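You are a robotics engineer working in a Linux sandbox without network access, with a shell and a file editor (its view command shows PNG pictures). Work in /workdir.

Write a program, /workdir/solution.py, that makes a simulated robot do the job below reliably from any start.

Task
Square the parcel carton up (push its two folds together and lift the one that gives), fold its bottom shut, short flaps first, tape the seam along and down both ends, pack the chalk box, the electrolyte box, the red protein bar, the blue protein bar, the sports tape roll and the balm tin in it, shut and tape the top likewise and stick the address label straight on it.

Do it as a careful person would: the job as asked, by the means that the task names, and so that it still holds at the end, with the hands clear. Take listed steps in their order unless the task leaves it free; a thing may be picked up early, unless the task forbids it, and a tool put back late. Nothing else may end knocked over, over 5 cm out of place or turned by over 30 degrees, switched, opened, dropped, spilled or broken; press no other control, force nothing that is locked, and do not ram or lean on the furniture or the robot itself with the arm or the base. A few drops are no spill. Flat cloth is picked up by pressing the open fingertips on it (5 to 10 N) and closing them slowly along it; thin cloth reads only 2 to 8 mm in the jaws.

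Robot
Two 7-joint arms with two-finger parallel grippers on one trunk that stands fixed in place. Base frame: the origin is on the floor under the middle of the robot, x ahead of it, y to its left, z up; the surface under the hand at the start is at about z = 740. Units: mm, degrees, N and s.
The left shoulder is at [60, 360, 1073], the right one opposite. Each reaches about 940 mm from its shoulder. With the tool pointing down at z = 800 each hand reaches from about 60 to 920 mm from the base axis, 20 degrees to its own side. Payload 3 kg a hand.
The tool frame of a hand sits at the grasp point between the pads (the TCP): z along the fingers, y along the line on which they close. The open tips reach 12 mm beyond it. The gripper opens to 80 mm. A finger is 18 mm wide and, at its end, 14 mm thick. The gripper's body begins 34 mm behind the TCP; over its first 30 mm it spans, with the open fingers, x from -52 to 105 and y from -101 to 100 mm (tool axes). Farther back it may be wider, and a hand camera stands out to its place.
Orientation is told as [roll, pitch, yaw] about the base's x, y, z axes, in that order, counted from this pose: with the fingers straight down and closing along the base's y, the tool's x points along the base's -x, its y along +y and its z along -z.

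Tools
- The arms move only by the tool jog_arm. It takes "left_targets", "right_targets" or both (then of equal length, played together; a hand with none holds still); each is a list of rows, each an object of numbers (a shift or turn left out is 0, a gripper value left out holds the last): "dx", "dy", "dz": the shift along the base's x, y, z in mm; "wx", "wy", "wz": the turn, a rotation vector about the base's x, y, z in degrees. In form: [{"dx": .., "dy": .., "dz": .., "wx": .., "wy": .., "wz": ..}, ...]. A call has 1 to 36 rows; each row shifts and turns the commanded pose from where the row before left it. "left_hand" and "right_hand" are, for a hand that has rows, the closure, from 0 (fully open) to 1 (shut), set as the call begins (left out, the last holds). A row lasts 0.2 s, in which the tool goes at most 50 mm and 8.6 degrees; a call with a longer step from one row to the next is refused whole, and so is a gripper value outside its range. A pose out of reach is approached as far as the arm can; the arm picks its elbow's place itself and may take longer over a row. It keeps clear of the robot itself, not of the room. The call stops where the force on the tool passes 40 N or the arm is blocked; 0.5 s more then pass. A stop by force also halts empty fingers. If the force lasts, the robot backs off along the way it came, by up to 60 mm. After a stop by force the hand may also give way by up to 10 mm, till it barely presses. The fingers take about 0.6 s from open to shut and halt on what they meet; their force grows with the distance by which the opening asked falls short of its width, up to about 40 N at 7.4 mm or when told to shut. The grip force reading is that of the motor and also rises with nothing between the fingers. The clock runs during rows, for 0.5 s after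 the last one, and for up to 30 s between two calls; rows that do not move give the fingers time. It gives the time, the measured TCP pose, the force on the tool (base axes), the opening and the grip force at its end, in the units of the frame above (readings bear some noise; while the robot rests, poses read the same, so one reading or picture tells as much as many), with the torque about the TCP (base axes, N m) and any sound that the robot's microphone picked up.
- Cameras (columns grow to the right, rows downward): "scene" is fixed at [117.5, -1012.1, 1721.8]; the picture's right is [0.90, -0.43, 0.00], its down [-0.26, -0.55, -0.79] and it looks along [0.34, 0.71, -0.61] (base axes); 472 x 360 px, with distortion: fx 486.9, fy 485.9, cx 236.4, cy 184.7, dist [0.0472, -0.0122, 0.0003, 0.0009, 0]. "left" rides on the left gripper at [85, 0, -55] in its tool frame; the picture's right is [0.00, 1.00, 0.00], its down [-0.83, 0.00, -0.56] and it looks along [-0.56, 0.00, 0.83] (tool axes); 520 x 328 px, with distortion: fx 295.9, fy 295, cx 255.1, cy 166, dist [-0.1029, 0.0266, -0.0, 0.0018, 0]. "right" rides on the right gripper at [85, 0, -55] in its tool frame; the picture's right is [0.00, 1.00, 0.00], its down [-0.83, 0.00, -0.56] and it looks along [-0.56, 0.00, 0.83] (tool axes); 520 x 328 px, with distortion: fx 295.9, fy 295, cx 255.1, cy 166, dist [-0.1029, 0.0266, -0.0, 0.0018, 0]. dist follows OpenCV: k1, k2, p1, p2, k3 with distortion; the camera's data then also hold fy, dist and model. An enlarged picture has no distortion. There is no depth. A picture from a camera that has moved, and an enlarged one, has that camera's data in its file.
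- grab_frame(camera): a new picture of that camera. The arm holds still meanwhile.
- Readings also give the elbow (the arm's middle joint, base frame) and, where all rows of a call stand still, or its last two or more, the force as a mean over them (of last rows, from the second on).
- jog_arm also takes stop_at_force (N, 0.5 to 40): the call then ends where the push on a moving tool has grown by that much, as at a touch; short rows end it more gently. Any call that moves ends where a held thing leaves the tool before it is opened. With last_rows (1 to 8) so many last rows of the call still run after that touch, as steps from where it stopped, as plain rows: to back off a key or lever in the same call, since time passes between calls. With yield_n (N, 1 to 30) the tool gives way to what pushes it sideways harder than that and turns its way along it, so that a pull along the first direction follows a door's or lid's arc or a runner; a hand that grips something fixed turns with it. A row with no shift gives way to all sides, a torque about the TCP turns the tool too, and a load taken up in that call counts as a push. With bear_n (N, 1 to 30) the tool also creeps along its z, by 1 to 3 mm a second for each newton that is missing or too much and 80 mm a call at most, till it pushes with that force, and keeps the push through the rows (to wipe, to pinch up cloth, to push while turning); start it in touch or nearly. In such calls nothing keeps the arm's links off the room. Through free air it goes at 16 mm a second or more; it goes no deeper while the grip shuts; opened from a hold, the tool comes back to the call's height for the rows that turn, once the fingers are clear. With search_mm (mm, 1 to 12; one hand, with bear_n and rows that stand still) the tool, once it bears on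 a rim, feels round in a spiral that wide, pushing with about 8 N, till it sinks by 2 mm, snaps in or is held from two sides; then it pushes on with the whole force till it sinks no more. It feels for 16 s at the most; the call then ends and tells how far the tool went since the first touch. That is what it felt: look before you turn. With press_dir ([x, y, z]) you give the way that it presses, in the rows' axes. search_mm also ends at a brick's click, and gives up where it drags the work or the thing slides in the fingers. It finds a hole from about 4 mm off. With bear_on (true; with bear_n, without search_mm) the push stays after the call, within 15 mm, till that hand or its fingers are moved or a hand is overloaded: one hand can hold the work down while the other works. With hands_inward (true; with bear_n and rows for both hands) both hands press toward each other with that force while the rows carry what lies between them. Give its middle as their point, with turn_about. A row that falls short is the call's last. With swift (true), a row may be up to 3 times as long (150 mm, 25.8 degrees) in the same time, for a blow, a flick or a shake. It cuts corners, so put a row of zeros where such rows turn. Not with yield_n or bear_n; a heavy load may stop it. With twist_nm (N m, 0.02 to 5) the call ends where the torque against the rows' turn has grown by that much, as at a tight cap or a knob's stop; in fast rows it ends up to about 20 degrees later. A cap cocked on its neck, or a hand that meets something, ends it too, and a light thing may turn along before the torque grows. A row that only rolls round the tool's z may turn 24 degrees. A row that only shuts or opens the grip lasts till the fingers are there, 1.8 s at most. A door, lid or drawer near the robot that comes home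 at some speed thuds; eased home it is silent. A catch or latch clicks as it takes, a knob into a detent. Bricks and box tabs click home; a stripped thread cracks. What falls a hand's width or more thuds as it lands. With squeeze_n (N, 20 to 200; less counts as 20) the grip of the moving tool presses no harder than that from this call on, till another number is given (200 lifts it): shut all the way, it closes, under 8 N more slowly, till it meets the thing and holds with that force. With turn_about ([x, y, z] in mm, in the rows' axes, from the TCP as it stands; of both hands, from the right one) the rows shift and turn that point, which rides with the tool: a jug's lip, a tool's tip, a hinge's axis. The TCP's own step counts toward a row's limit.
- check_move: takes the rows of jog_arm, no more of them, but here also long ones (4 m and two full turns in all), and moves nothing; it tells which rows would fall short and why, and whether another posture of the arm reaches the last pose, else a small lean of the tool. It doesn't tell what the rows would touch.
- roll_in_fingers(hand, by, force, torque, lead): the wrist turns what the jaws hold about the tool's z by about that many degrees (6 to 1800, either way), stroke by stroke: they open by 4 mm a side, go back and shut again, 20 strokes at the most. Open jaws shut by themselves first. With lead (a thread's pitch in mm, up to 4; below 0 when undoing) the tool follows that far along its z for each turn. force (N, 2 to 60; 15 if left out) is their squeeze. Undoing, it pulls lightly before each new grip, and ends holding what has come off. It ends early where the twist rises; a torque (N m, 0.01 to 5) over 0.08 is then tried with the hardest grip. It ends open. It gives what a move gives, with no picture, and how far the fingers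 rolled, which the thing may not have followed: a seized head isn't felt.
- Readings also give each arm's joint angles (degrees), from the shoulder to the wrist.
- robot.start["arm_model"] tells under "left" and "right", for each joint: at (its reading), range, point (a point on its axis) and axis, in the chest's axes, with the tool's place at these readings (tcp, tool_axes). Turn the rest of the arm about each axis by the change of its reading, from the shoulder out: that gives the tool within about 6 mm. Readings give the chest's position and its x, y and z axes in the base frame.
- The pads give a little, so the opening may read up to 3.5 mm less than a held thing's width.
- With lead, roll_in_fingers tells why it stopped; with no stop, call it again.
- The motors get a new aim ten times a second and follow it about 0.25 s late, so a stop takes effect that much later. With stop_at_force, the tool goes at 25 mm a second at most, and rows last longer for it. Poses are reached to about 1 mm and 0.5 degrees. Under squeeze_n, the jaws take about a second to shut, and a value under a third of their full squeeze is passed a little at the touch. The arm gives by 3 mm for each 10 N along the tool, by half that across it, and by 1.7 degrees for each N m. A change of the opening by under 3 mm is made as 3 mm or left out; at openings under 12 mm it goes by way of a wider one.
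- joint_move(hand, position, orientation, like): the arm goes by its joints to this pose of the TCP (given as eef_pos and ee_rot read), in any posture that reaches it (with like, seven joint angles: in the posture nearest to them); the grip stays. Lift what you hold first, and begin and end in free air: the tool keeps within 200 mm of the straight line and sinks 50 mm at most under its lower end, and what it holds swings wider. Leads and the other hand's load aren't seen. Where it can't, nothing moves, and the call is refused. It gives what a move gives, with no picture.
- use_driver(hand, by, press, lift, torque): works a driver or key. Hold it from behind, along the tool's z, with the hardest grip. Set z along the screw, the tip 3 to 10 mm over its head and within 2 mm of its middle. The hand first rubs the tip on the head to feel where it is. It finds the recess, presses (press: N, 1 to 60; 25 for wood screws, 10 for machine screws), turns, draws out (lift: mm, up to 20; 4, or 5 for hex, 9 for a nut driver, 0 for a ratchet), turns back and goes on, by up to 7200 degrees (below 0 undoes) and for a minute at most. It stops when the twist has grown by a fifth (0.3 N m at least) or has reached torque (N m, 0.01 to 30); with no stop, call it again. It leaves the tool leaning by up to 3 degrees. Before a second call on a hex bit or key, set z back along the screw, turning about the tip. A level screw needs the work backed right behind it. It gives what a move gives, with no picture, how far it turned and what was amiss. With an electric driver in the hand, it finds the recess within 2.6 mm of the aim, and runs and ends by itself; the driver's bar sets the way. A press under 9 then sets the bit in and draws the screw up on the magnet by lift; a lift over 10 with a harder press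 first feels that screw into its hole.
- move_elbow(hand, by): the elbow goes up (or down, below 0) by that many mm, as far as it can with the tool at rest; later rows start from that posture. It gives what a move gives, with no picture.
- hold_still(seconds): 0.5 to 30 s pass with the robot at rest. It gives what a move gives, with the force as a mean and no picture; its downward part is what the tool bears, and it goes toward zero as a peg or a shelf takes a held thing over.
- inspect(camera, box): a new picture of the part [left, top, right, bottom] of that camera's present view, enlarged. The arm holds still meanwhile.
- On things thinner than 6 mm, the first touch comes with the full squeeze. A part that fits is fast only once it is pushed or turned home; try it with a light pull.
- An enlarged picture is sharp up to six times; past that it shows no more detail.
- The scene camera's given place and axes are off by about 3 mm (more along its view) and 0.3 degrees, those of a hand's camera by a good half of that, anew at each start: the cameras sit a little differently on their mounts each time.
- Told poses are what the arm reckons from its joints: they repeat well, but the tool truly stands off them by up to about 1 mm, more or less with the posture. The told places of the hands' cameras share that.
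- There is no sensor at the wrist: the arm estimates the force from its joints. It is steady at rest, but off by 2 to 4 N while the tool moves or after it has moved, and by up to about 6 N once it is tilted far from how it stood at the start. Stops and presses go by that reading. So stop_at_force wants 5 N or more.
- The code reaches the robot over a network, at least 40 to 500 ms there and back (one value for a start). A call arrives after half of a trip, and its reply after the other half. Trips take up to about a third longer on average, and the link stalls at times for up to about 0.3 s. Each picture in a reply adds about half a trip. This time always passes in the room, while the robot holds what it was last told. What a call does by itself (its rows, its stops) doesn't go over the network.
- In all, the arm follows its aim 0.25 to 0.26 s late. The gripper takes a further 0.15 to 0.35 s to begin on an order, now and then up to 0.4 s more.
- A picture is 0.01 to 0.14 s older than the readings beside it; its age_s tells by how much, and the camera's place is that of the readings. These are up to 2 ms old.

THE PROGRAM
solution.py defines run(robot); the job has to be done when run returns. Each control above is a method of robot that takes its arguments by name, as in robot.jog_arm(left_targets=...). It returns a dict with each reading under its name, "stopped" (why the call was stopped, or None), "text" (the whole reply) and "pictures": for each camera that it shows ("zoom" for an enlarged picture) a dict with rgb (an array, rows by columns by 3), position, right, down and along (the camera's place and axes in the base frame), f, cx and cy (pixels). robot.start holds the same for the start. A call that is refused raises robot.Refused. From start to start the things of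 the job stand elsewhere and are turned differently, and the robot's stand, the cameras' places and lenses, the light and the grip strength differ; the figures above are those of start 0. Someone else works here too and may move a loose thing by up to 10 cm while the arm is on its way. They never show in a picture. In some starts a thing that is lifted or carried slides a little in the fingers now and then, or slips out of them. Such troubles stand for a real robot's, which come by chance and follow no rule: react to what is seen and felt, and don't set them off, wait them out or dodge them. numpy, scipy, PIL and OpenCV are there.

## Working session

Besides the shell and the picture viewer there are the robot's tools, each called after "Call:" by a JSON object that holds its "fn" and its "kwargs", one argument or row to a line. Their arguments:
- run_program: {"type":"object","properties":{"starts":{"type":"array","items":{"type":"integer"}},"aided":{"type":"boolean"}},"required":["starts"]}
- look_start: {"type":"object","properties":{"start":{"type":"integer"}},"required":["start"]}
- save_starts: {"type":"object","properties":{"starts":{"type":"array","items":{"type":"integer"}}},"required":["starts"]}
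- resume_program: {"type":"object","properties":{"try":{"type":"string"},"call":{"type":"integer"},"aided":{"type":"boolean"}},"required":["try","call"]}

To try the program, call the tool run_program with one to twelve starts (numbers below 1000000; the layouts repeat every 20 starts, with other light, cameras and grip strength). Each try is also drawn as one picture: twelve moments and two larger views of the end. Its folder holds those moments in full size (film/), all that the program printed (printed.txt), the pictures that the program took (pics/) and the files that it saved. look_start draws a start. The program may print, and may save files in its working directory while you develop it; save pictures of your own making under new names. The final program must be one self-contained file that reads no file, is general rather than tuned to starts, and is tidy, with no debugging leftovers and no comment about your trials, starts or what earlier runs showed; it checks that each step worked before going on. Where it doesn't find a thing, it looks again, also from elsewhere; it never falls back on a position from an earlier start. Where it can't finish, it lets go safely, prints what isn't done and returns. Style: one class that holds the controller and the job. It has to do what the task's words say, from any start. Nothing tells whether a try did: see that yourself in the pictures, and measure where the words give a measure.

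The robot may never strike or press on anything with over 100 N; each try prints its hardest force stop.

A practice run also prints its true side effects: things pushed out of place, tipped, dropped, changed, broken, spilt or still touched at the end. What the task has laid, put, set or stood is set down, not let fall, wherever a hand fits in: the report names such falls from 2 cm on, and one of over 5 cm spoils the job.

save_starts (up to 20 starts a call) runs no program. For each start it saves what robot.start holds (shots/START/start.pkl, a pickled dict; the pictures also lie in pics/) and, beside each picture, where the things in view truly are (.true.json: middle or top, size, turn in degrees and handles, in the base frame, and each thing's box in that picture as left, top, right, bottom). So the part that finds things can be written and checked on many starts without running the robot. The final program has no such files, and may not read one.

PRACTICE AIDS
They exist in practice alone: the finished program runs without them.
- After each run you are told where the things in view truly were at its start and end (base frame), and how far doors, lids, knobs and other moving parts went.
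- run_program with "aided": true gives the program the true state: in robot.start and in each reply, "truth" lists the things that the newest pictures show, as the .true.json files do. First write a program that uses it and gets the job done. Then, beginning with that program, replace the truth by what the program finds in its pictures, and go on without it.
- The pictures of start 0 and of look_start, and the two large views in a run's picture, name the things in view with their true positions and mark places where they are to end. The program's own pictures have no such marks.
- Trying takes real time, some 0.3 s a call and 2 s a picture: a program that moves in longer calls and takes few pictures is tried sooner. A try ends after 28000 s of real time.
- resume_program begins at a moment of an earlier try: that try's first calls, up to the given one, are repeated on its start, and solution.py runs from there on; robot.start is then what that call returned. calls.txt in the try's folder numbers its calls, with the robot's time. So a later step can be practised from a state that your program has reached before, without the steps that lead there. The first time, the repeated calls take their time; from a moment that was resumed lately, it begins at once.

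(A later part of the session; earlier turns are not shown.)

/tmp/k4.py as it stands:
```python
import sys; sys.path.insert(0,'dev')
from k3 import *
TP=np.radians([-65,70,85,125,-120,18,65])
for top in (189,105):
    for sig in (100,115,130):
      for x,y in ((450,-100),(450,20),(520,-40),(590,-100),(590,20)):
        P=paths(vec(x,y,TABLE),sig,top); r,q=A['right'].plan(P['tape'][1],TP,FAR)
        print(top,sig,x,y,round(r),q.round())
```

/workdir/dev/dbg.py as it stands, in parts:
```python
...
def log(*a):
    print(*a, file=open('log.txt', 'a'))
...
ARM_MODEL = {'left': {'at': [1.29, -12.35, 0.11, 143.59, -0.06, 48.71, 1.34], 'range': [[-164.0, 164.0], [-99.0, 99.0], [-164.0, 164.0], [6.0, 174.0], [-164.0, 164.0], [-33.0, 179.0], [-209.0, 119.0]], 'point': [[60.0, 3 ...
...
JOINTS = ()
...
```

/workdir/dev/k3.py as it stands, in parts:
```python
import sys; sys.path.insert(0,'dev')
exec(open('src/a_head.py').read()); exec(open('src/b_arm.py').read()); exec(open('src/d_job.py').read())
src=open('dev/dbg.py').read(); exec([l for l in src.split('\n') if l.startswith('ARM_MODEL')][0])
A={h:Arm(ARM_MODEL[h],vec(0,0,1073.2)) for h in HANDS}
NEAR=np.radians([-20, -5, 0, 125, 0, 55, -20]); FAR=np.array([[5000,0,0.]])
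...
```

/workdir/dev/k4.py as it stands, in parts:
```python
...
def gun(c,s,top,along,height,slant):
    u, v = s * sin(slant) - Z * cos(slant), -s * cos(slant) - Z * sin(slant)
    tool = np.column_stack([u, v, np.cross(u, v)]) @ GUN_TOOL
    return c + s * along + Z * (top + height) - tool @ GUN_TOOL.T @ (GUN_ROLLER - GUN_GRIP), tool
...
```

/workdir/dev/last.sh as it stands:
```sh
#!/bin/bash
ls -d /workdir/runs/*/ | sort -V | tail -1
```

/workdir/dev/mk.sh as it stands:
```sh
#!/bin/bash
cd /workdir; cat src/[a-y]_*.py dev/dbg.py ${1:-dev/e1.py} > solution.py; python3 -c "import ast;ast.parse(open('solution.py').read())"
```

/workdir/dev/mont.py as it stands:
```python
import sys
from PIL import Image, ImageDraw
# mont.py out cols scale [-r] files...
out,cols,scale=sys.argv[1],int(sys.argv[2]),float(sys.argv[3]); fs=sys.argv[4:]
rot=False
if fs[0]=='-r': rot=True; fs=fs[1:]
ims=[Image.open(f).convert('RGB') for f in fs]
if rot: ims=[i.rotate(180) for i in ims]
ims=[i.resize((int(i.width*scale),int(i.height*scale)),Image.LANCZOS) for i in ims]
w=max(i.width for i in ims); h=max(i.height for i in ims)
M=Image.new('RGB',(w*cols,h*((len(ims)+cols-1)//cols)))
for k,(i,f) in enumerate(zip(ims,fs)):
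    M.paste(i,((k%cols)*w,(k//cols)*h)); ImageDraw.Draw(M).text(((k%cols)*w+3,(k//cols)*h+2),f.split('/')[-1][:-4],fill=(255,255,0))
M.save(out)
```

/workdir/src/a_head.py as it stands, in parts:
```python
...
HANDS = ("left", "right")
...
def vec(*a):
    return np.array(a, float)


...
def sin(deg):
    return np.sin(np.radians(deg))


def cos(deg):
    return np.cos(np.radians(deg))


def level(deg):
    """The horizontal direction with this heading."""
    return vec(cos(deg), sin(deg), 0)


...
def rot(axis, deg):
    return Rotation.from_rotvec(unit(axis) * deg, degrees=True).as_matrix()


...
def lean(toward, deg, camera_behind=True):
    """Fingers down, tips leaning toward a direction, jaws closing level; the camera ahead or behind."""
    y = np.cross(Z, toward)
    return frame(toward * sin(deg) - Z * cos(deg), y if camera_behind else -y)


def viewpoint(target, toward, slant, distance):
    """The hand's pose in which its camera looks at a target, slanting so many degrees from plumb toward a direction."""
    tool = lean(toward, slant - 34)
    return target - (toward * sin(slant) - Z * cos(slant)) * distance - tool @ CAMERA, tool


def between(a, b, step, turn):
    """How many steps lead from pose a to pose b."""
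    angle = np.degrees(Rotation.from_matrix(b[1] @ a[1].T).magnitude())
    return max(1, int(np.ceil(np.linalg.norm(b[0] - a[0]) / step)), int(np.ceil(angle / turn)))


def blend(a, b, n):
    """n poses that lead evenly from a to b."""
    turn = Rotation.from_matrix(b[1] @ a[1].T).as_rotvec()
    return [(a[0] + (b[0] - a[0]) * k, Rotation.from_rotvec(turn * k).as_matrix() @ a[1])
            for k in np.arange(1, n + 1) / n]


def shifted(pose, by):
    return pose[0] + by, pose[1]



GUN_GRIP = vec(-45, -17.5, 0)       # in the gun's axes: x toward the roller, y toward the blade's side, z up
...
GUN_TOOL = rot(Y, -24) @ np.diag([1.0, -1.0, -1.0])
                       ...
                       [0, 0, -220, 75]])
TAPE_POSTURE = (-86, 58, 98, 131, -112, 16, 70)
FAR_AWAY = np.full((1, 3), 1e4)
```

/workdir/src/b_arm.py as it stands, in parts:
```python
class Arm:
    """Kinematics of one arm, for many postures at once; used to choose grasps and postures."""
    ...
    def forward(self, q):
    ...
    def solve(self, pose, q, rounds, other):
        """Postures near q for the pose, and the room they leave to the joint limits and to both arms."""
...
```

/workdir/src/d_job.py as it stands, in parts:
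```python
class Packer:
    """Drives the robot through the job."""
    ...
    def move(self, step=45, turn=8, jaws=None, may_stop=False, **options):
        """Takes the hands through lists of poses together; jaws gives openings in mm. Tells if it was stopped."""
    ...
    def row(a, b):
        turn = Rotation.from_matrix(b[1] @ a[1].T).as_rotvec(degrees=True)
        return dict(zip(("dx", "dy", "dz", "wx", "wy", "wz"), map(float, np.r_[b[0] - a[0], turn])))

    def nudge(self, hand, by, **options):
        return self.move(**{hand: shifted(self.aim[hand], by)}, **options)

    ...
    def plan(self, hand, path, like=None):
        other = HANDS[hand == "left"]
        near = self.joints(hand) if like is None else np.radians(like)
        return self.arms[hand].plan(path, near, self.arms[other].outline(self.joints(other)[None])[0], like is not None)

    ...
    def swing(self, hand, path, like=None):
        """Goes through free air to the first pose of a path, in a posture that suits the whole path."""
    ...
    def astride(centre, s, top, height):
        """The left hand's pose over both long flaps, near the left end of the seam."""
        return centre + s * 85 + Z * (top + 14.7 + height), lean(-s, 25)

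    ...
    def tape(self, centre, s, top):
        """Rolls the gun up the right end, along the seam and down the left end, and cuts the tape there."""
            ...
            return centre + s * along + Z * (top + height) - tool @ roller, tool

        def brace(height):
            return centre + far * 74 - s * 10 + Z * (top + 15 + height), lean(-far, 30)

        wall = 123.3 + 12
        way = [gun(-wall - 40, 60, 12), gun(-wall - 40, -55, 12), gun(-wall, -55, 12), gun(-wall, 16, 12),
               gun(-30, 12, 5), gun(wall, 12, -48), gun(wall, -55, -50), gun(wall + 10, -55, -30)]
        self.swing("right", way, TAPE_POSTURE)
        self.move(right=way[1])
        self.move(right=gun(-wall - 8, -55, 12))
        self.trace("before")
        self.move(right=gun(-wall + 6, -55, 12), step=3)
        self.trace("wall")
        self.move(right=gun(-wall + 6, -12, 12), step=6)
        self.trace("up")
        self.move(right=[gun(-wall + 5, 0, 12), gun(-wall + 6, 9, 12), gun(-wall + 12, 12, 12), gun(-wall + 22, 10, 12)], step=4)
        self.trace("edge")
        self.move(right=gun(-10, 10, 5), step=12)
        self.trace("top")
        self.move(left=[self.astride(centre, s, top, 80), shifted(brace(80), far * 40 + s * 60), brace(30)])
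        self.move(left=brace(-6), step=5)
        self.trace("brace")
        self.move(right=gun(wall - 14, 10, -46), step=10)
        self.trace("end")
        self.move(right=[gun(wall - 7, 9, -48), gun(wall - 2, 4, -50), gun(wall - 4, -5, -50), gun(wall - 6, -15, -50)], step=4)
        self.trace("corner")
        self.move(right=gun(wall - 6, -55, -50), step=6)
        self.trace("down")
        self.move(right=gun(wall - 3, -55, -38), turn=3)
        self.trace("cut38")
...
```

Call:
{"fn": "resume_program", "kwargs": {
  "try": "061_start24",
  "call": 96,
  "aided": true
}}

```text
start 24: the program ran to its end; ended at 329 s after 32 calls; force stops 1, the hardest at 41 N; side effects: starter back bottom is still touched; parcel gun is still touched; picture: runs/064_start24/film.png
truly, at the start (base frame, mm): parcel carton middle [488.0, 65.0, 742.0], turned -90.0 degrees; chalk box middle [519.0, 475.0, 757.0], turned 150.0 degrees; parcel carton inside top [443.0, 65.0, 828.0], turned -90.0 degrees; electrolyte box middle [626.0, 402.0, 753.0], turned -99.0 degrees; red protein bar middle [570.0, 239.0, 749.0], turned -102.0 degrees; blue protein bar middle [410.0, 431.0, 749.0], turned -109.0 degrees; sports tape roll middle [677.0, 268.0, 752.0], turned -38.0 degrees; balm tin middle [513.0, 369.0, 751.0], turned -104.0 degrees; address label middle [563.0, -465.0, 815.0], turned -90.0 degrees; parcel carton back top flap middle [582.0, -105.0, 752.0], turned to 0.0 degrees (shut 90.0, open 0.0); parcel carton back wall middle [488.0, -105.0, 752.0], turned to 178.0 degrees (shut 90.0, open 0.0); parcel carton front top flap middle [582.0, 65.0, 742.0], turned to 0.0 degrees (shut 90.0, open 0.0); parcel carton left top flap middle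 [578.0, 100.0, 749.0], turned to 0.0 degrees (shut 90.0, open 0.0); parcel carton left wall middle [488.0, 100.0, 749.0], turned to 2.0 degrees (shut 90.0, open 0.0); parcel carton right wall middle [488.0, -140.0, 745.0], turned to 2.0 degrees (shut 90.0, open 0.0); parcel carton back bottom flap middle [394.0, -105.0, 752.0], turned to 0.0 degrees (shut 90.0, open 0.0)
truly, at the end (base frame, mm): parcel carton middle [435.0, -51.0, 876.0], turned -64.0 degrees; chalk box middle [519.0, 475.0, 757.0], turned 150.0 degrees; parcel carton inside top [513.0, -12.0, 921.0], turned -64.0 degrees; blue protein bar middle [410.0, 431.0, 749.0], turned -109.0 degrees; balm tin middle [513.0, 369.0, 751.0], turned -104.0 degrees; address label middle [563.0, -465.0, 815.0], turned -90.0 degrees; parcel carton back bottom flap middle [552.0, 7.0, 927.0], turned to 90.3 degrees (shut 90.0, open 0.0); red tape gun middle [521.0, -32.0, 1086.0], turned -63.0 degrees; parcel carton right bottom flap middle [547.0, -83.0, 923.0], turned to 90.0 degrees (shut 90.0, open 0.0); parcel carton left bottom flap middle [478.0, 58.0, 923.0], turned to 90.0 degrees (shut 90.0, open 0.0); parcel carton front bottom flap middle [473.0, -32.0, 927.0], turned to 90.3 degrees (shut 90.0, open 0.0); parcel carton right wall middle [566.0, -122.0, 876.0], turned to 89.9 degrees (shut 90.0, open 0.0); parcel carton left wall middle [459.0, 97.0, 876.0], turned to 89.9 degrees (shut 90.0, open 0.0); parcel carton front top flap middle [435.0, -50.0, 783.0], turned to 0.9 degrees (shut 90.0, open 0.0); leaflet middle [857.0, -25.0, 873.0], turned -90.0 degrees
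truly, parts that move: parcel carton back top flap turns from 90 (shut) to 0 (open) degrees: 0 at the start, 0 to 0 on the way, 0 at the end; parcel carton back wall turns from 90 (shut) to 0 (open) degrees: 178 at the start, 90.1 to 178 on the way, 90.1 at the end; parcel carton front top flap turns from 90 (shut) to 0 (open) degrees: 0 at the start, 0 to 1 on the way, 0.9 at the end; parcel carton left top flap turns from 90 (shut) to 0 (open) degrees: 0 at the start, 0 to 0 on the way, 0 at the end; parcel carton left wall turns from 90 (shut) to 0 (open) degrees: 2 at the start, 2 to 89.9 on the way, 89.9 at the end; parcel carton right wall turns from 90 (shut) to 0 (open) degrees: 2 at the start, 2 to 89.9 on the way, 89.9 at the end; parcel carton back bottom flap turns from 90 (shut) to 0 (open) degrees: 0 at the start, 0 to 90.3 on the way, 90.3 at the end; parcel carton left bottom flap turns from 90 (shut) to 0 (open) degrees: 90 at the start, 90 to 90 on the way, 90 at the end
```

```bash
cd /workdir && sed 's/ kw=[0-9]*//; s/ lbf=90//; s/ rbf=90//; s/ [lr]w=90//g' $(dev/last.sh)log.txt
```

```text
      q r [5, 21, -9, 105, 73, 95, 4] [639, -186, 1076]
      J [-29, -3, 19, 158, -99, -6, -93] -> [-16, -2, 5, 158, -98, -5, -93]
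      q r [-16, -3, 5, 159, -94, -6, -98] [443, -325, 889]
      q r [-27, 16, 24, 146, -149, 6, -39] [443, -326, 804]
      q r [-28, 23, 24, 145, -152, 11, -38] [443, -326, 770]
      q r [-28, 23, 24, 145, -151, 11, -39] [442, -326, 769]
gripped t282 [434, -51, 876] -64.0 90 fbf=90 ftf=1 kbf=90 L [0,-3,15] o64.9 m28 R [0,-1,2] T[-0.06,0.21,0.04] o22.0 m13
      q r [-27, 17, 23, 146, -148, 6, -40] [442, -326, 799]
      q r [10, -13, -17, 169, -51, 0, -138] [442, -326, 919]
lifted t287 [434, -51, 876] -64.0 90 fbf=90 ftf=1 kbf=90 L [1,-2,14] o64.9 m28 R [0,0,-5] T[0.03,0.2,0.01] o22.0 m5
swing-80 t287 [434, -51, 876] -64.0 90 fbf=90 ftf=1 kbf=90 L [1,-2,14] o64.9 m28 R [0,0,-5] T[0.03,0.2,0.01] o22.0 m5
      J [6, -50, 4, 157, -1, 59, -140] -> [8, -50, 2, 157, -1, 59, -140]
      J [-122, 40, 131, 160, -51, 43, -64] -> [-119, 43, 128, 159, -54, 46, -62]
      J [-78, 36, 89, 147, -68, 14, -5] -> [-78, 36, 89, 147, -67, 13, -5]
      J [-88, 59, 100, 132, -109, 16, 66] -> [-88, 60, 101, 133, -108, 16, 65]
      q r [-88, 60, 101, 133, -110, 16, 66] [619, -235, 1164]
      q r [-82, 73, 88, 134, -136, 21, 76] [619, -234, 1049]
      q r [-81, 74, 90, 137, -138, 26, 79] [606, -206, 1050]
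before t305 [434, -51, 876] -64.0 90 fbf=90 ftf=1 kbf=90 L [0,-3,15] o64.9 m28 R [2,-3,-5] T[0.25,0.0,0.22] o22.0 m25
      q r [-80, 74, 91, 138, -139, 28, 80] [600, -195, 1050]
wall t308 [434, -51, 877] -64.0 90 fbf=90 ftf=1 kbf=90 L [0,-2,15] o65.1 m28 R [5,-8,-6] T[-0.34,-0.21,0.44] o22.0 m25
      q r [-81, 70, 96, 138, -131, 27, 78] [600, -194, 1092]
up t311 [434, -50, 877] -64.0 90 fbf=90 ftf=1 kbf=90 L [-1,0,15] o65.1 m28 R [3,-6,-6] T[-0.41,-0.44,0.1] o22.0 m29 heard: rip, rip
      q r [-81, 69, 99, 138, -127, 28, 79] [592, -179, 1116]
edge t314 [434, -51, 876] -64.0 90 fbf=90 ftf=1 kbf=90 L [1,-3,14] o65.1 m28 R [3,-4,2] T[0.47,0.39,0.32] o22.0 m30 heard: rip
      q r [-69, 62, 106, 142, -129, 44, 89] [537, -67, 1124]
top t318 [434, -51, 876] -64.0 90 fbf=90 ftf=1 kbf=90 L [0,-1,15] o65.1 m28 R [1,-3,2] T[0.51,0.24,0.25] o22.0 m30 heard: rip, rip
brace t325 [434, -50, 876] -64.0 90 fbf=90 ftf=1 kbf=90 L [-2,1,14] o66.0 m65 R [1,-2,4] T[0.46,0.27,0.13] o22.0 m29
      q r [-61, 54, 109, 141, -127, 53, 88] [510, -12, 1130]
TROUBLE stopped in row 8 (right hand): the force on the tool passed its limit at 41 N (the readings are from after the stop); the commanded pose is now the measured one
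x t328 [435, -51, 876] -64.0 90 fbf=90 ftf=1 kbf=90 L [-1,1,6] o65.8 m65 R [1,-2,0] T[0.48,0.21,0.08] o22.0 m30 heard: rip
```

```bash
cd /workdir && d=$(dev/last.sh); tail -34 $d/calls.txt | tr '\n' ';'; python3 dev/mont.py /tmp/m.png 3 1.1 $d/t0[4-9]*.png $d/t1*.png
```

```text
95 268.2 s jog_arm;96 268.5 s grab_frame;97 270.6 s jog_arm;98 275.7 s joint_move;99 276.7 s jog_arm;100 278.5 s jog_arm;101 280.1 s jog_arm;102 282.2 s jog_arm;103 282.5 s grab_frame;104 284.8 s jog_arm;105 287.2 s jog_arm;106 287.5 s grab_frame;107 288.1 s grab_frame;108 290.9 s joint_move;109 296.6 s joint_move;110 299.1 s joint_move;111 301.7 s joint_move;112 302.7 s jog_arm;113 304.3 s jog_arm;114 305.2 s jog_arm;115 305.6 s grab_frame;116 307.6 s jog_arm;117 307.9 s grab_frame;118 310.6 s jog_arm;119 311.0 s grab_frame;120 314.5 s jog_arm;121 314.9 s grab_frame;122 318.3 s jog_arm;123 318.5 s grab_frame;124 323.0 s jog_arm;125 325.4 s jog_arm;126 325.8 s grab_frame;127 328.3 s jog_arm;128 328.6 s grab_frame;
```

View /tmp/m.png

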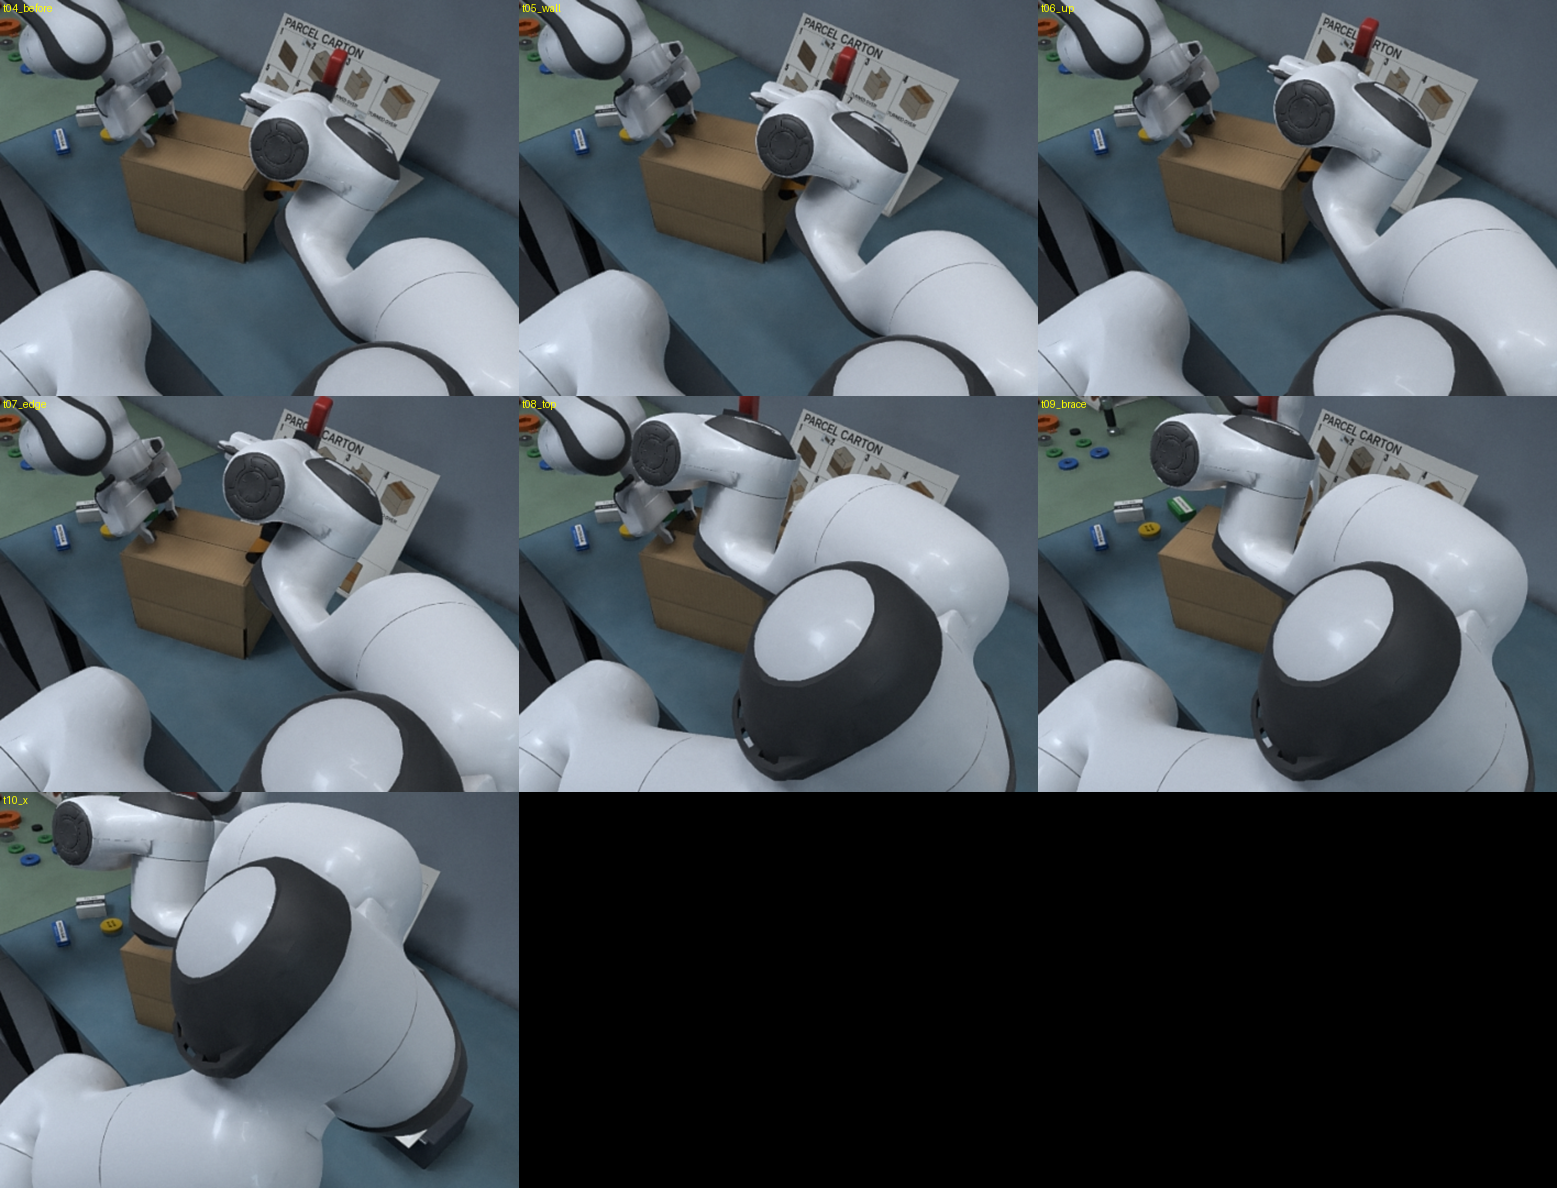

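```bash
cd /workdir && d=$(dev/last.sh); python3 -c "
from PIL import Image
im=Image.open('$d/film.png'); print(im.size); w,h=im.size; im.crop((0,int(h*0.55),w,h)).save('/tmp/m.png')"; cat dev/col.py
```

```text
(1280, 1000)
import numpy as np
from kin import *
from base import *
def seg(a,b,n): return a[:,None]+(b-a)[:,None]*np.linspace(0,1,n)[None,:,None]
HAND=np.array([[0,y,z,32] for y in (-72,-36,0,36,72) for z in (-62,-78)]+[[92,0,-65,22],[60,0,-85,10],[-36,0,-62,20],[0,0,-5,14],[55,0,-125,32]],float)
def spheres(arm,q):
    """(n,k,3) centres and (k,) radii"""
    x,R,P,A=bfk(arm,q); fd=P[:,4]-P[:,3]; f=A[:,4]*np.sign((A[:,4]*fd).sum(1))[:,None]; z=R[:,:,2]
    parts=[(seg(P[:,0]-V(0,0,300),P[:,0],4),68),(seg(P[:,0]-A[:,1]*60,P[:,0]+A[:,1]*60,2),62),(seg(P[:,0],P[:,0]+(P[:,2]-P[:,0])*.8,4),60),
      (seg(P[:,3]-A[:,3]*50,P[:,3]+A[:,3]*50,3),60),(seg(P[:,4]-f*340,P[:,4]-f*210,3),60),(seg(P[:,4]-f*170+A[:,5]*65,P[:,4]-f*50+A[:,5]*80,3),36),
      (seg(P[:,4]-A[:,5]*5,P[:,4]+A[:,5]*70,2),54),(seg(x-z*245,x-z*130,3),48)]
    C=np.concatenate([p for p,r in parts]+[x[:,None]+np.einsum('nij,kj->nki',R,HAND[:,:3])],1)
    return C,np.concatenate([np.full(p.shape[1],r) for p,r in parts]+[HAND[:,3]])
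GUN=np.array([[u,-17.5,0,20] for u in (-140,-110,-80,-50)]+[[35+28*np.cos(t),8.5+28*np.sin(t),0,36] for t in np.arange(6)*1.047]+[[135,-40,0,28],[95,-30,0,30]],float)
def gun_spheres(roller,s,alpha):
    a=np.radians(alpha); u=-Z*np.cos(a)+s*np.sin(a); v=-s*np.cos(a)-Z*np.sin(a)
    return roller+(GUN[:,:3]-V(141.5,-50.5,0))@np.array([u,v,np.cross(u,v)]),GUN[:,3]
def gap(Ca,ra,Cb,rb):
    return (np.linalg.norm(Ca[...,:,None,:]-Cb[...,None,:,:],axis=-1)-ra[:,None]-rb[None,:]).min((-1,-2))
def follow(h,path,q0=None,null=0.03):
    s=ARM[h]; q=s.at[None].copy() if q0 is None else np.radians(q0).reshape(-1,7)
    x,R,_,_=s.fk(q[0]); p=x; out=[];E=[]
    for p1,R1 in path:
        rv=Rot.from_matrix(R1@R.T).as_rotvec(); k=int(max(1,np.linalg.norm(p1-p)/50,np.linalg.norm(rv)/0.2))
        for i in range(1,k+1): q,e,P=bik(s,p+(p1-p)*i/k,Rot.from_rotvec(rv*i/k).as_matrix()@R,q,it=6,null=null)
        out.append(q[0]); E.append(e[0]); p,R=p1,R1
    return np.array(out),np.array(E)
def postures(h,p,R,n=40,seed=0,null=0.03):
    s=ARM[h]; q=np.random.default_rng(seed).uniform(s.lo*0.7,s.hi*0.7,(n,7)); q[:,0]*=.6; q[:,2]*=.6
    q,e,P=bik(s,p,R,q,it=40,null=null); m=np.degrees(np.minimum(q-s.lo,s.hi-q)).min(1)
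    ok=(e<1)&(P[:,3,2]>1050); return q[ok],m[ok]
def carry(h,path,q,null=0.03):
    s=ARM[h]; p,R=path[0]; out=[]; m=np.full(len(q),99.)
    for p1,R1 in path:
        rv=Rot.from_matrix(R1@R.T).as_rotvec(); k=int(max(1,np.linalg.norm(p1-p)/60,np.linalg.norm(rv)/0.25))
        for i in range(1,k+1):
            q,e,P=bik(s,p+(p1-p)*i/k,Rot.from_rotvec(rv*i/k).as_matrix()@R,q,it=6,null=null)
            m=np.minimum(m,np.degrees(np.minimum(q-s.lo,s.hi-q)).min(1)-np.maximum(0,e-1))
        out.append(q); p,R=p1,R1
    return np.array(out),m
```

View /tmp/m.png

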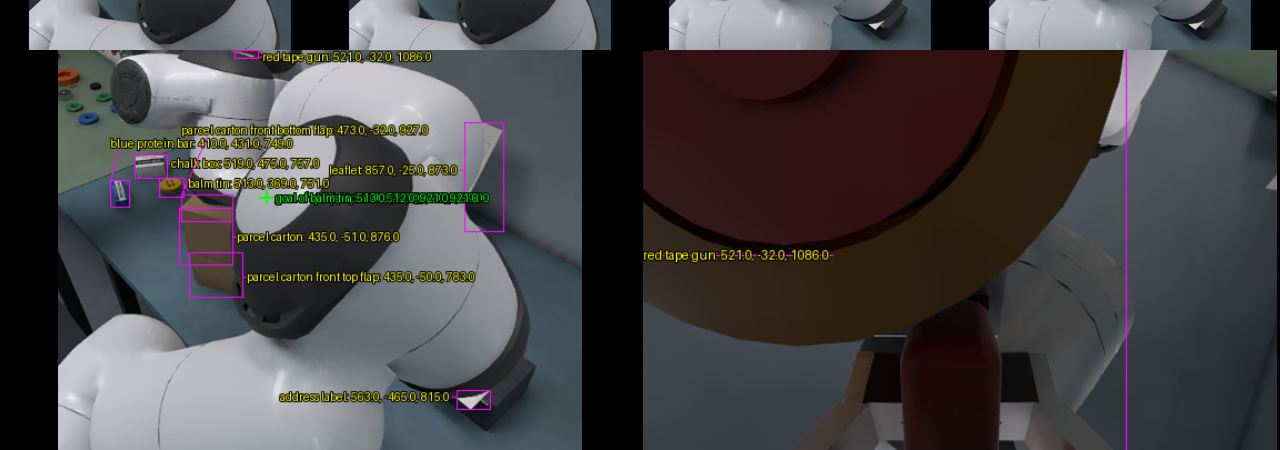

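```bash
cd /workdir
cat > dev/k5.py <<'E'
exec(open('dev/k4.py').read().split("if __name__")[0])
def seg(a,b,n): return a[:,None]+(b-a)[:,None]*np.linspace(0,1,n)[None,:,None]
HAND=np.array([[0,y,z,32] for y in (-72,-36,0,36,72) for z in (-62,-78)]+[[92,0,-65,22],[60,0,-85,10],[-36,0,-62,20],[0,0,-5,14],[55,0,-125,32]],float)
GUN=np.array([[u,-17.5,0,20] for u in (-140,-110,-80,-50)]+[[35+28*np.cos(t),8.5+28*np.sin(t),0,36] for t in np.arange(6)*1.047]+[[135,-40,0,28],[95,-30,0,30]],float)
def spheres(h,q,gunin=False):
    x,R,P,Ax=A[h].forward(q); fd=P[:,4]-P[:,3]; f=Ax[:,4]*np.sign((Ax[:,4]*fd).sum(1))[:,None]; z=R[:,:,2]
    parts=[(seg(P[:,0],P[:,0]+(P[:,2]-P[:,0])*.8,4),60),(seg(P[:,3]-Ax[:,3]*50,P[:,3]+Ax[:,3]*50,3),60),(seg(P[:,4]-f*340,P[:,4]-f*210,3),60),(seg(P[:,4]-f*170+Ax[:,5]*65,P[:,4]-f*50+Ax[:,5]*80,3),36),
      (seg(P[:,4]-Ax[:,5]*5,P[:,4]+Ax[:,5]*70,2),54),(seg(x-z*245,x-z*130,3),48)]
    H=np.vstack([HAND,np.c_[(GUN[:,:3]-GUN_GRIP)@GUN_TOOL,GUN[:,3]]]) if gunin else HAND
    C=np.concatenate([p for p,r in parts]+[x[:,None]+np.einsum('nij,kj->nki',R,H[:,:3])],1)
    return C,np.concatenate([np.full(p.shape[1],r) for p,r in parts]+[H[:,3]])
def gap(Ca,ra,Cb,rb): return (np.linalg.norm(Ca[...,:,None,:]-Cb[...,None,:,:],axis=-1)-ra[:,None]-rb[None,:]).min((-1,-2))
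def follow(h,path,q):
    out=[]; q=q[None]; room=99
    for a,b in zip(path,path[1:]):
        for p in blend(a,b,between(a,b,40,10)):
            q,r=A[h].solve(p,q,6,FAR); out.append(q[0]); room=min(room,r[0])
    return np.array(out),room
if __name__=='__main__':
  s=level(116); far=np.cross(s,Z); S={}
  cases=[(512,-13,189),(460,20,105),(580,-80,105),(580,10,189)]
  for cx,cy,top in cases:
    c=vec(cx,cy,740); g=lambda *a: gun(c,s,top,*a)
    path=[g(-10,10,5),g(121,10,-46),g(133,0,-50),g(129,-55,-50),g(137,-55,-28),g(185,-55,-28)]
    r,q=A['right'].plan(path,np.radians([-69,62,106,142,-129,44,89]),FAR,True); Q,room=follow('right',path,q); S[cx,cy,top]=spheres('right',Q,True); print(cx,cy,top,'room',round(room))
  res=[]
  for u in (-10,40,85):
    for hd in (0,30,60):
      for ln in (30,42):
        out=rot(Z,hd)@far; row=[]
        for cx,cy,top in cases:
            c=vec(cx,cy,740); p=(c+far*74+s*u+Z*(top+15),lean(-out,ln))
            r,q=A['left'].plan([p],NEAR,FAR,True); C,rr=spheres('left',q[None])
            row.append((round(r),round(gap(C[0],rr,*S[cx,cy,top]).min())))
        print(u,hd,ln,row,np.degrees(q))
E
python3 dev/k5.py
```

```text
Traceback (most recent call last):
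  File "/workdir/dev/k5.py", line 1, in <module>
    exec(open('dev/k4.py').read().split("if __name__")[0])
    ~~~~^^^^^^^^^^^^^^^^^^^^^^^^^^^^^^^^^^^^^^^^^^^^^^^^^^
  File "<string>", line 1
    exec(open('dev/k3.py').read().split("
                                        ^
SyntaxError: unterminated string literal (detected at line 1)
```

```bash
cd /workdir && cat > dev/kk.py <<'E'
import sys; sys.path.insert(0,'dev')
import glob
for _f in sorted(glob.glob('src/[a-y]_*.py')): exec(open(_f).read())
exec([l for l in open('dev/dbg.py').read().split('\n') if l.startswith('ARM_MODEL')][0])
A={h:Arm(ARM_MODEL[h],vec(0,0,1073.2)) for h in HANDS}
NEAR=np.radians([-20, -5, 0, 125, 0, 55, -20]); FAR=np.array([[5000,0,0.]])
np.set_printoptions(suppress=True,precision=0,linewidth=200)
E
sed -n '3,8p' dev/k4.py >> dev/kk.py; sed -n '2,/^if __name__/p' dev/k5.py | head -n -1 >> dev/kk.py; (echo "exec(open('dev/kk.py').read())"; sed -n '/^if __name__/,$p' dev/k5.py) > /tmp/k5.py; mv /tmp/k5.py dev/k5.py; rm dev/k4.py; python3 dev/k5.py
```

```text
512 -13 189 room 28
460 20 105 room 21
580 -80 105 room 19
580 10 189 room 34
-10 0 30 [(62, 18), (64, 18), (37, 2), (51, -10)] [   0.   48.   33.   73.    0.   83. -126.]
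-10 0 42 [(56, 31), (58, 33), (-5, -31), (43, -10)] [   1.   56.   34.   61.    5.   95. -127.]
-10 30 30 [(68, 2), (53, 2), (46, 2), (61, 2)] [  -3.   38.   32.   92.   12.   61. -107.]
-10 30 42 [(68, 12), (57, 12), (43, 12), (58, -2)] [  -5.   41.   31.   88.   23.   67. -114.]
-10 60 30 [(56, -35), (45, -35), (53, -35), (68, -35)] [ -2.  30.  30. 106.  22.  40. -88.]
-10 60 42 [(56, -25), (46, -38), (52, -25), (67, -29)] [  -4.   30.   29.  107.   42.   41. -104.]
40 0 30 [(69, 19), (56, 19), (46, 19), (59, 11)] [  -6.   40.   34.   86.    2.   79. -130.]
40 0 42 [(63, 34), (63, 34), (37, 33), (52, 9)] [  -6.   47.   34.   76.    7.   90. -131.]
40 30 30 [(59, -3), (46, -3), (53, -3), (68, -3)] [  -7.   31.   30.  101.   16.   60. -113.]
40 30 42 [(62, 6), (49, 6), (50, 6), (65, 6)] [  -8.   34.   29.   98.   27.   67. -120.]
40 60 30 [(49, -40), (38, -40), (59, -40), (60, -40)] [ -5.  23.  28. 114.  29.  40. -95.]
40 60 42 [(49, -35), (40, -35), (58, -35), (60, -35)] [  -6.   24.   27.  114.   47.   43. -111.]
85 0 30 [(64, 18), (49, 18), (52, 18), (65, 18)] [ -10.   34.   33.   95.    4.   76. -134.]
85 0 42 [(69, 33), (56, 33), (44, 33), (58, 24)] [ -10.   41.   33.   86.    9.   88. -135.]
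85 30 30 [(53, -3), (40, -3), (59, -3), (66, -3)] [  -9.   25.   28.  108.   20.   60. -118.]
85 30 42 [(56, 6), (44, 6), (56, 6), (69, 6)] [ -11.   29.   27.  105.   29.   67. -125.]
85 60 30 [(42, -41), (33, -41), (59, -41), (54, -41)] [  -6.   18.   26.  120.   34.   41. -101.]
85 60 42 [(43, -35), (34, -35), (60, -35), (54, -35)] [  -8.   19.   24.  120.   50.   46. -116.]
```

```bash
cd /workdir && cat > dev/k5.py <<'E'
exec(open('dev/kk.py').read())
s=level(116); far=np.cross(s,Z); S={}
cases=[(512,-13,189),(460,20,105),(580,-80,105),(580,10,189),(450,-80,189)]
for cx,cy,top in cases:
    c=vec(cx,cy,740); g=lambda *a: gun(c,s,top,*a)
    path=[g(-10,10,5),g(121,10,-46),g(133,0,-50),g(129,-55,-50),g(137,-55,-28),g(185,-55,-28)]
    r,q=A['right'].plan(path,np.radians([-69,62,106,142,-129,44,89]),FAR,True); Q,room=follow('right',path,q); S[cx,cy,top]=spheres('right',Q,True)
for like in ([10,35,30,95,0,80,-120],[-10,41,33,86,9,88,-135],[-25,40,0,90,10,85,-150],[-50,45,-30,90,30,85,-160],[-30,45,60,90,0,85,-120]):
    row=[]
    for cx,cy,top in cases:
        c=vec(cx,cy,740); p=(c+far*76+s*60+Z*(top+15),lean(-far,36))
        q,r=A['left'].solve(p,np.radians([like]),8,FAR); C,rr=spheres('left',q)
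        row.append((round(r[0]),round(gap(C[0,:15],rr[:15],*S[cx,cy,top]).min()),round(gap(C[0,15:],rr[15:],*S[cx,cy,top]).min())))
    print(row,np.degrees(q[0]),A['left'].forward(q)[2][0,3])
E
python3 dev/k5.py
```

```text
[(69, 42, 28), (57, 44, 28), (46, 40, 28), (59, 14, 28), (65, 66, 28)] [  -2.   26.   36.  109.   17.   69. -129.] [ 260.  319. 1328.]
[(68, 43, 28), (56, 44, 28), (45, 42, 28), (58, 15, 28), (64, 69, 28)] [  -5.   27.   40.  110.   15.   69. -128.] [ 265.  327. 1325.]
[(71, 39, 28), (57, 44, 28), (48, 35, 28), (61, 13, 28), (65, 60, 28)] [   6.   24.   26.  109.   21.   71. -132.] [ 250.  302. 1332.]
[(66, 29, 28), (57, 44, 28), (50, 28, 28), (63, 7, 28), (65, 51, 28)] [  24.   22.    7.  109.   28.   73. -137.] [ 233.  272. 1336.]
[(57, 58, 28), (56, 44, 28), (38, 50, 28), (49, 24, 28), (60, 82, 28)] [ -24.   39.   62.  110.   -3.   67. -116.] [ 300.  387. 1292.]
```

```bash
cd /workdir && python3 - <<'E'
s=open('src/d_job.py').read()
s=s.replace('''            return centre + far * 74 - s * 10 + Z * (top + 15 + height), lean(-far, 30)
''','''            return centre + far * 76 + s * 60 + Z * (top + 15 + height), lean(-far, 36)
''').replace('''        self.move(left=[self.astride(centre, s, top, 80), shifted(brace(80), far * 40 + s * 60), brace(30)])
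        self.move(left=brace(-6), step=5)
''','''        self.move(left=shifted(self.astride(centre, s, top, 70), s * 40))
        self.swing("left", [shifted(brace(70), s * 30), brace(0)], BRACE_POSTURE)
        self.move(left=brace(15))
        self.move(left=brace(-8), step=4)
''')
open('src/d_job.py','w').write(s)
s=open('src/a_head.py').read()
s=s.replace('TAPE_POSTURE =','BRACE_POSTURE = (-30, 42, 65, 105, -3, 68, -116)\nTAPE_POSTURE =')
open('src/a_head.py','w').write(s)
s=open('src/d_job.py').read()
a=s.index('        self.swing("right", way, TAPE_POSTURE)'); b=s.index('        self.move(left=shifted(self.astride(centre, s, top, 70)')
open('/tmp/d_job_full.py','w').write(s)
s=s[:a]+'        if not getattr(self,"skip",0):\n'+''.join('    '+l+'\n' for l in s[a:b].splitlines())+'        else: self.aim["right"]=gun(-10,10,5)\n'+s[b:]
open('src/d_job.py','w').write(s)
E
cat > dev/e1.py <<'E'
TORQUE=('right',); JOINTS=('left',)
def run(robot):
    b=Packer(robot); c=vec(512,-13,740); s=level(116); b.centre=c; b.height=190; b.skip=1
    b.aim['left']=b.astride(c,s,189,-7)
    try:
        b.tape(c,s,189)
        b.nudge('left',Z*150+Y*60)
        b.swing('left',[viewpoint(c+s*123+Z*160,-s,55,260)]); b.trace('leftend','left')
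        b.swing('left',[viewpoint(c+Z*189,-s,15,330)]); b.trace('topview','left')
    except Trouble as t: log('TROUBLE',t); b.trace('x')
E
dev/mk.sh; cp /tmp/d_job_full.py src/d_job.py
```

```text
(no output)
```

Call:
{"fn": "resume_program", "kwargs": {
  "try": "064_start24",
  "call": 123,
  "aided": true
}}

```text
start 24: the program ran to its end; ended at 330 s after 8 calls; force stops 1, the hardest at 40 N; side effects: starter back bottom is still touched; parcel gun is still touched; picture: runs/065_start24/film.png
truly, at the start (base frame, mm): parcel carton middle [488.0, 65.0, 742.0], turned -90.0 degrees; chalk box middle [519.0, 475.0, 757.0], turned 150.0 degrees; parcel carton inside top [443.0, 65.0, 828.0], turned -90.0 degrees; electrolyte box middle [626.0, 402.0, 753.0], turned -99.0 degrees; red protein bar middle [570.0, 239.0, 749.0], turned -102.0 degrees; blue protein bar middle [410.0, 431.0, 749.0], turned -109.0 degrees; sports tape roll middle [677.0, 268.0, 752.0], turned -38.0 degrees; balm tin middle [513.0, 369.0, 751.0], turned -104.0 degrees; address label middle [563.0, -465.0, 815.0], turned -90.0 degrees; parcel carton back top flap middle [582.0, -105.0, 752.0], turned to 0.0 degrees (shut 90.0, open 0.0); parcel carton back wall middle [488.0, -105.0, 752.0], turned to 178.0 degrees (shut 90.0, open 0.0); parcel carton front top flap middle [582.0, 65.0, 742.0], turned to 0.0 degrees (shut 90.0, open 0.0); parcel carton left top flap middle [578.0, 100.0, 749.0], turned to 0.0 degrees (shut 90.0, open 0.0); parcel carton left wall middle [488.0, 100.0, 749.0], turned to 2.0 degrees (shut 90.0, open 0.0); parcel carton right wall middle [488.0, -140.0, 745.0], turned to 2.0 degrees (shut 90.0, open 0.0); parcel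 carton back bottom flap middle [394.0, -105.0, 752.0], turned to 0.0 degrees (shut 90.0, open 0.0)
truly, at the end (base frame, mm): parcel carton middle [436.0, -50.0, 876.0], turned -64.0 degrees; chalk box middle [519.0, 475.0, 757.0], turned 150.0 degrees; parcel carton inside top [514.0, -12.0, 921.0], turned -64.0 degrees; electrolyte box middle [626.0, 402.0, 753.0], turned -99.0 degrees; blue protein bar middle [410.0, 431.0, 749.0], turned -109.0 degrees; balm tin middle [513.0, 369.0, 751.0], turned -104.0 degrees; address label middle [563.0, -465.0, 815.0], turned -90.0 degrees; parcel carton back bottom flap middle [554.0, 7.0, 927.0], turned to 90.3 degrees (shut 90.0, open 0.0); red tape gun middle [521.0, -34.0, 1086.0], turned -65.0 degrees; parcel carton left bottom flap middle [480.0, 59.0, 923.0], turned to 90.0 degrees (shut 90.0, open 0.0); parcel carton left wall middle [461.0, 98.0, 876.0], turned to 89.9 degrees (shut 90.0, open 0.0); parcel carton front bottom flap middle [475.0, -31.0, 927.0], turned to 90.3 degrees (shut 90.0, open 0.0); parcel carton right bottom flap middle [549.0, -83.0, 923.0], turned to 90.0 degrees (shut 90.0, open 0.0); parcel carton right wall middle [568.0, -121.0, 876.0], turned to 89.9 degrees (shut 90.0, open 0.0); parcel carton front top flap middle [437.0, -50.0, 783.0], turned to 0.7 degrees (shut 90.0, open 0.0); leaflet middle [857.0, -25.0, 873.0], turned -90.0 degrees
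truly, parts that move: parcel carton back top flap turns from 90 (shut) to 0 (open) degrees: 0 at the start, 0 to 0 on the way, 0 at the end; parcel carton back wall turns from 90 (shut) to 0 (open) degrees: 178 at the start, 90.1 to 178 on the way, 90.1 at the end; parcel carton front top flap turns from 90 (shut) to 0 (open) degrees: 0 at the start, 0 to 0.7 on the way, 0.7 at the end; parcel carton left top flap turns from 90 (shut) to 0 (open) degrees: 0 at the start, 0 to 0 on the way, 0 at the end; parcel carton left wall turns from 90 (shut) to 0 (open) degrees: 2 at the start, 2 to 89.9 on the way, 89.9 at the end; parcel carton right wall turns from 90 (shut) to 0 (open) degrees: 2 at the start, 2 to 89.9 on the way, 89.9 at the end; parcel carton back bottom flap turns from 90 (shut) to 0 (open) degrees: 0 at the start, 0 to 90.3 on the way, 90.3 at the end; parcel carton left bottom flap turns from 90 (shut) to 0 (open) degrees: 90 at the start, 90 to 90 on the way, 90 at the end
```

```bash
cd /workdir && sed 's/ kw=[0-9]*//; s/ lbf=90//; s/ rbf=90//; s/ [lr]w=90//g' $(dev/last.sh)log.txt
```

```text
      q l [8, -16, 25, 150, 42, 30, -65] [456, 102, 1014]
      J [-37, 36, 67, 104, -3, 81, -121] -> [-36, 35, 66, 104, -2, 81, -122]
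      q l [-36, 35, 66, 104, -2, 82, -121] [540, 101, 1014]
      q l [-28, 42, 60, 101, -6, 77, -120] [554, 74, 958]
      q l [-28, 44, 59, 102, -7, 75, -120] [555, 74, 944]
brace t327 [435, -50, 876] -64.0 90 fbf=90 kbf=90 L [-5,3,23] o65.8 m56 R [1,-2,3] T[0.56,0.24,0.19] o22.0 m29
TROUBLE stopped in row 8 (right hand): the force on the tool passed its limit at 40 N (the readings are from after the stop); the commanded pose is now the measured one
x t330 [436, -50, 876] -64.0 90 fbf=90 kbf=90 L [0,-2,4] o66.0 m55 R [1,-2,0] T[0.24,0.12,0.16] o22.0 m31 heard: rip
```

```bash
cd /workdir && cat > /tmp/k.py <<'E'
exec(open('dev/kk.py').read())
s=level(116); far=np.cross(s,Z); c=vec(512,-13,740)
for q in ([-69,62,106,142,-129,44,89],[-61,54,109,141,-127,53,88]):
    q=np.radians([q]); C,r=spheres('right',q,True); C=C[0]
    L=np.c_[(C-c)@s,(C-c)@far,C[:,2]-929]
    print(np.c_[L,r][:19].T)
    print(np.c_[L,r][19:].T)
    t,R,P,Ax=A['right'].forward(q); print(P[0].T)
E
python3 /tmp/k.py; d=$(dev/last.sh); python3 -c "
from PIL import Image
im=Image.open('$d/film.png'); w,h=im.size; im.crop((0,600,w,h)).save('/tmp/m.png')"
```

```text
[[-114. -188. -262. -336. -412. -388. -364. -398. -351. -304. -269. -225. -181. -153. -146.  -67.  -65.  -62. -131.]
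 [-558. -565. -571. -578. -491. -503. -515. -415. -372. -329. -330. -293. -257. -189. -220. -226. -173. -121.  -58.]
 [ 144.  184.  223.  263.  270.  313.  355.  343.  328.  314.  246.  226.  206.  272.  204.  293.  269.  246.  212.]
 [  60.   60.   60.   60.   60.   60.   60.   60.   60.   60.   36.   36.   36.   54.   54.   48.   48.   48.   32.]]
[[-132.  -95.  -96.  -59.  -60.  -24.  -24.   12.   12.  -52.  -56.  -62.  -57.  -58.  -65.  -63.  -60.  -57.  -73.  -99. -101.  -78.  -53.  -50.  -19.  -32.]
 [ -73.  -59.  -73.  -59.  -73.  -59.  -74.  -59.  -74.  -99. -104.  -44.   -7. -139.   -2.   -2.   -2.   -2.   -2.   -2.   -2.   -2.   -2.   -2.   -3.   -3.]
 [ 218.  215.  221.  218.  225.  221.  228.  225.  231.  136.  173.  251.  195.  194.  288.  258.  228.  198.   83.   95.  123.  139.  127.   99.   16.   55.]
 [  32.   32.   32.   32.   32.   32.   32.   32.   32.   22.   10.   20.   14.   32.   20.   20.   20.   20.   36.   36.   36.   36.   36.   36.   28.   30.]]
[[  60.   60.  160.  230.  407.  407.  455.]
 [-360. -360. -620. -582. -234. -234. -109.]
 [1073. 1073. 1222. 1242. 1197. 1197. 1163.]]
[[-114. -182. -250. -318. -376. -349. -322. -341. -291. -240. -213. -167. -121.  -76.  -81.   12.   11.    9.  -64.]
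 [-558. -555. -551. -548. -450. -468. -486. -381. -345. -309. -312. -282. -251. -191. -220. -228. -175. -122.  -58.]
 [ 144.  194.  243.  293.  313.  352.  390.  386.  367.  348.  277.  253.  228.  292.  223.  296.  274.  251.  233.]
 [  60.   60.   60.   60.   60.   60.   60.   60.   60.   60.   36.   36.   36.   54.   54.   48.   48.   48.   32.]]
[[ -64.  -29.  -28.    7.    8.   43.   43.   79.   79.   -2.    2.   11.    5.    3.   15.   12.    9.    6.  -32.  -54.  -52.  -26.   -3.   -6.    9.    3.]
 [ -73.  -58.  -73.  -59.  -74.  -59.  -74.  -60.  -75.  -97. -103.  -45.   -6. -138.   -4.   -3.   -3.   -2.    1.    1.    0.   -0.   -0.    0.    2.    1.]
 [ 239.  229.  235.  225.  231.  221.  227.  217.  224.  142.  179.  258.  203.  199.  295.  266.  236.  206.   96.  113.  141.  152.  136.  108.   20.   60.]
 [  32.   32.   32.   32.   32.   32.   32.   32.   32.   22.   10.   20.   14.   32.   20.   20.   20.   20.   36.   36.   36.   36.   36.   36.   28.   30.]]
[[  60.   60.  184.  245.  372.  372.  424.]
 [-360. -360. -584. -532. -166. -166.  -47.]
 [1073. 1073. 1259. 1281. 1216. 1216. 1169.]]
```

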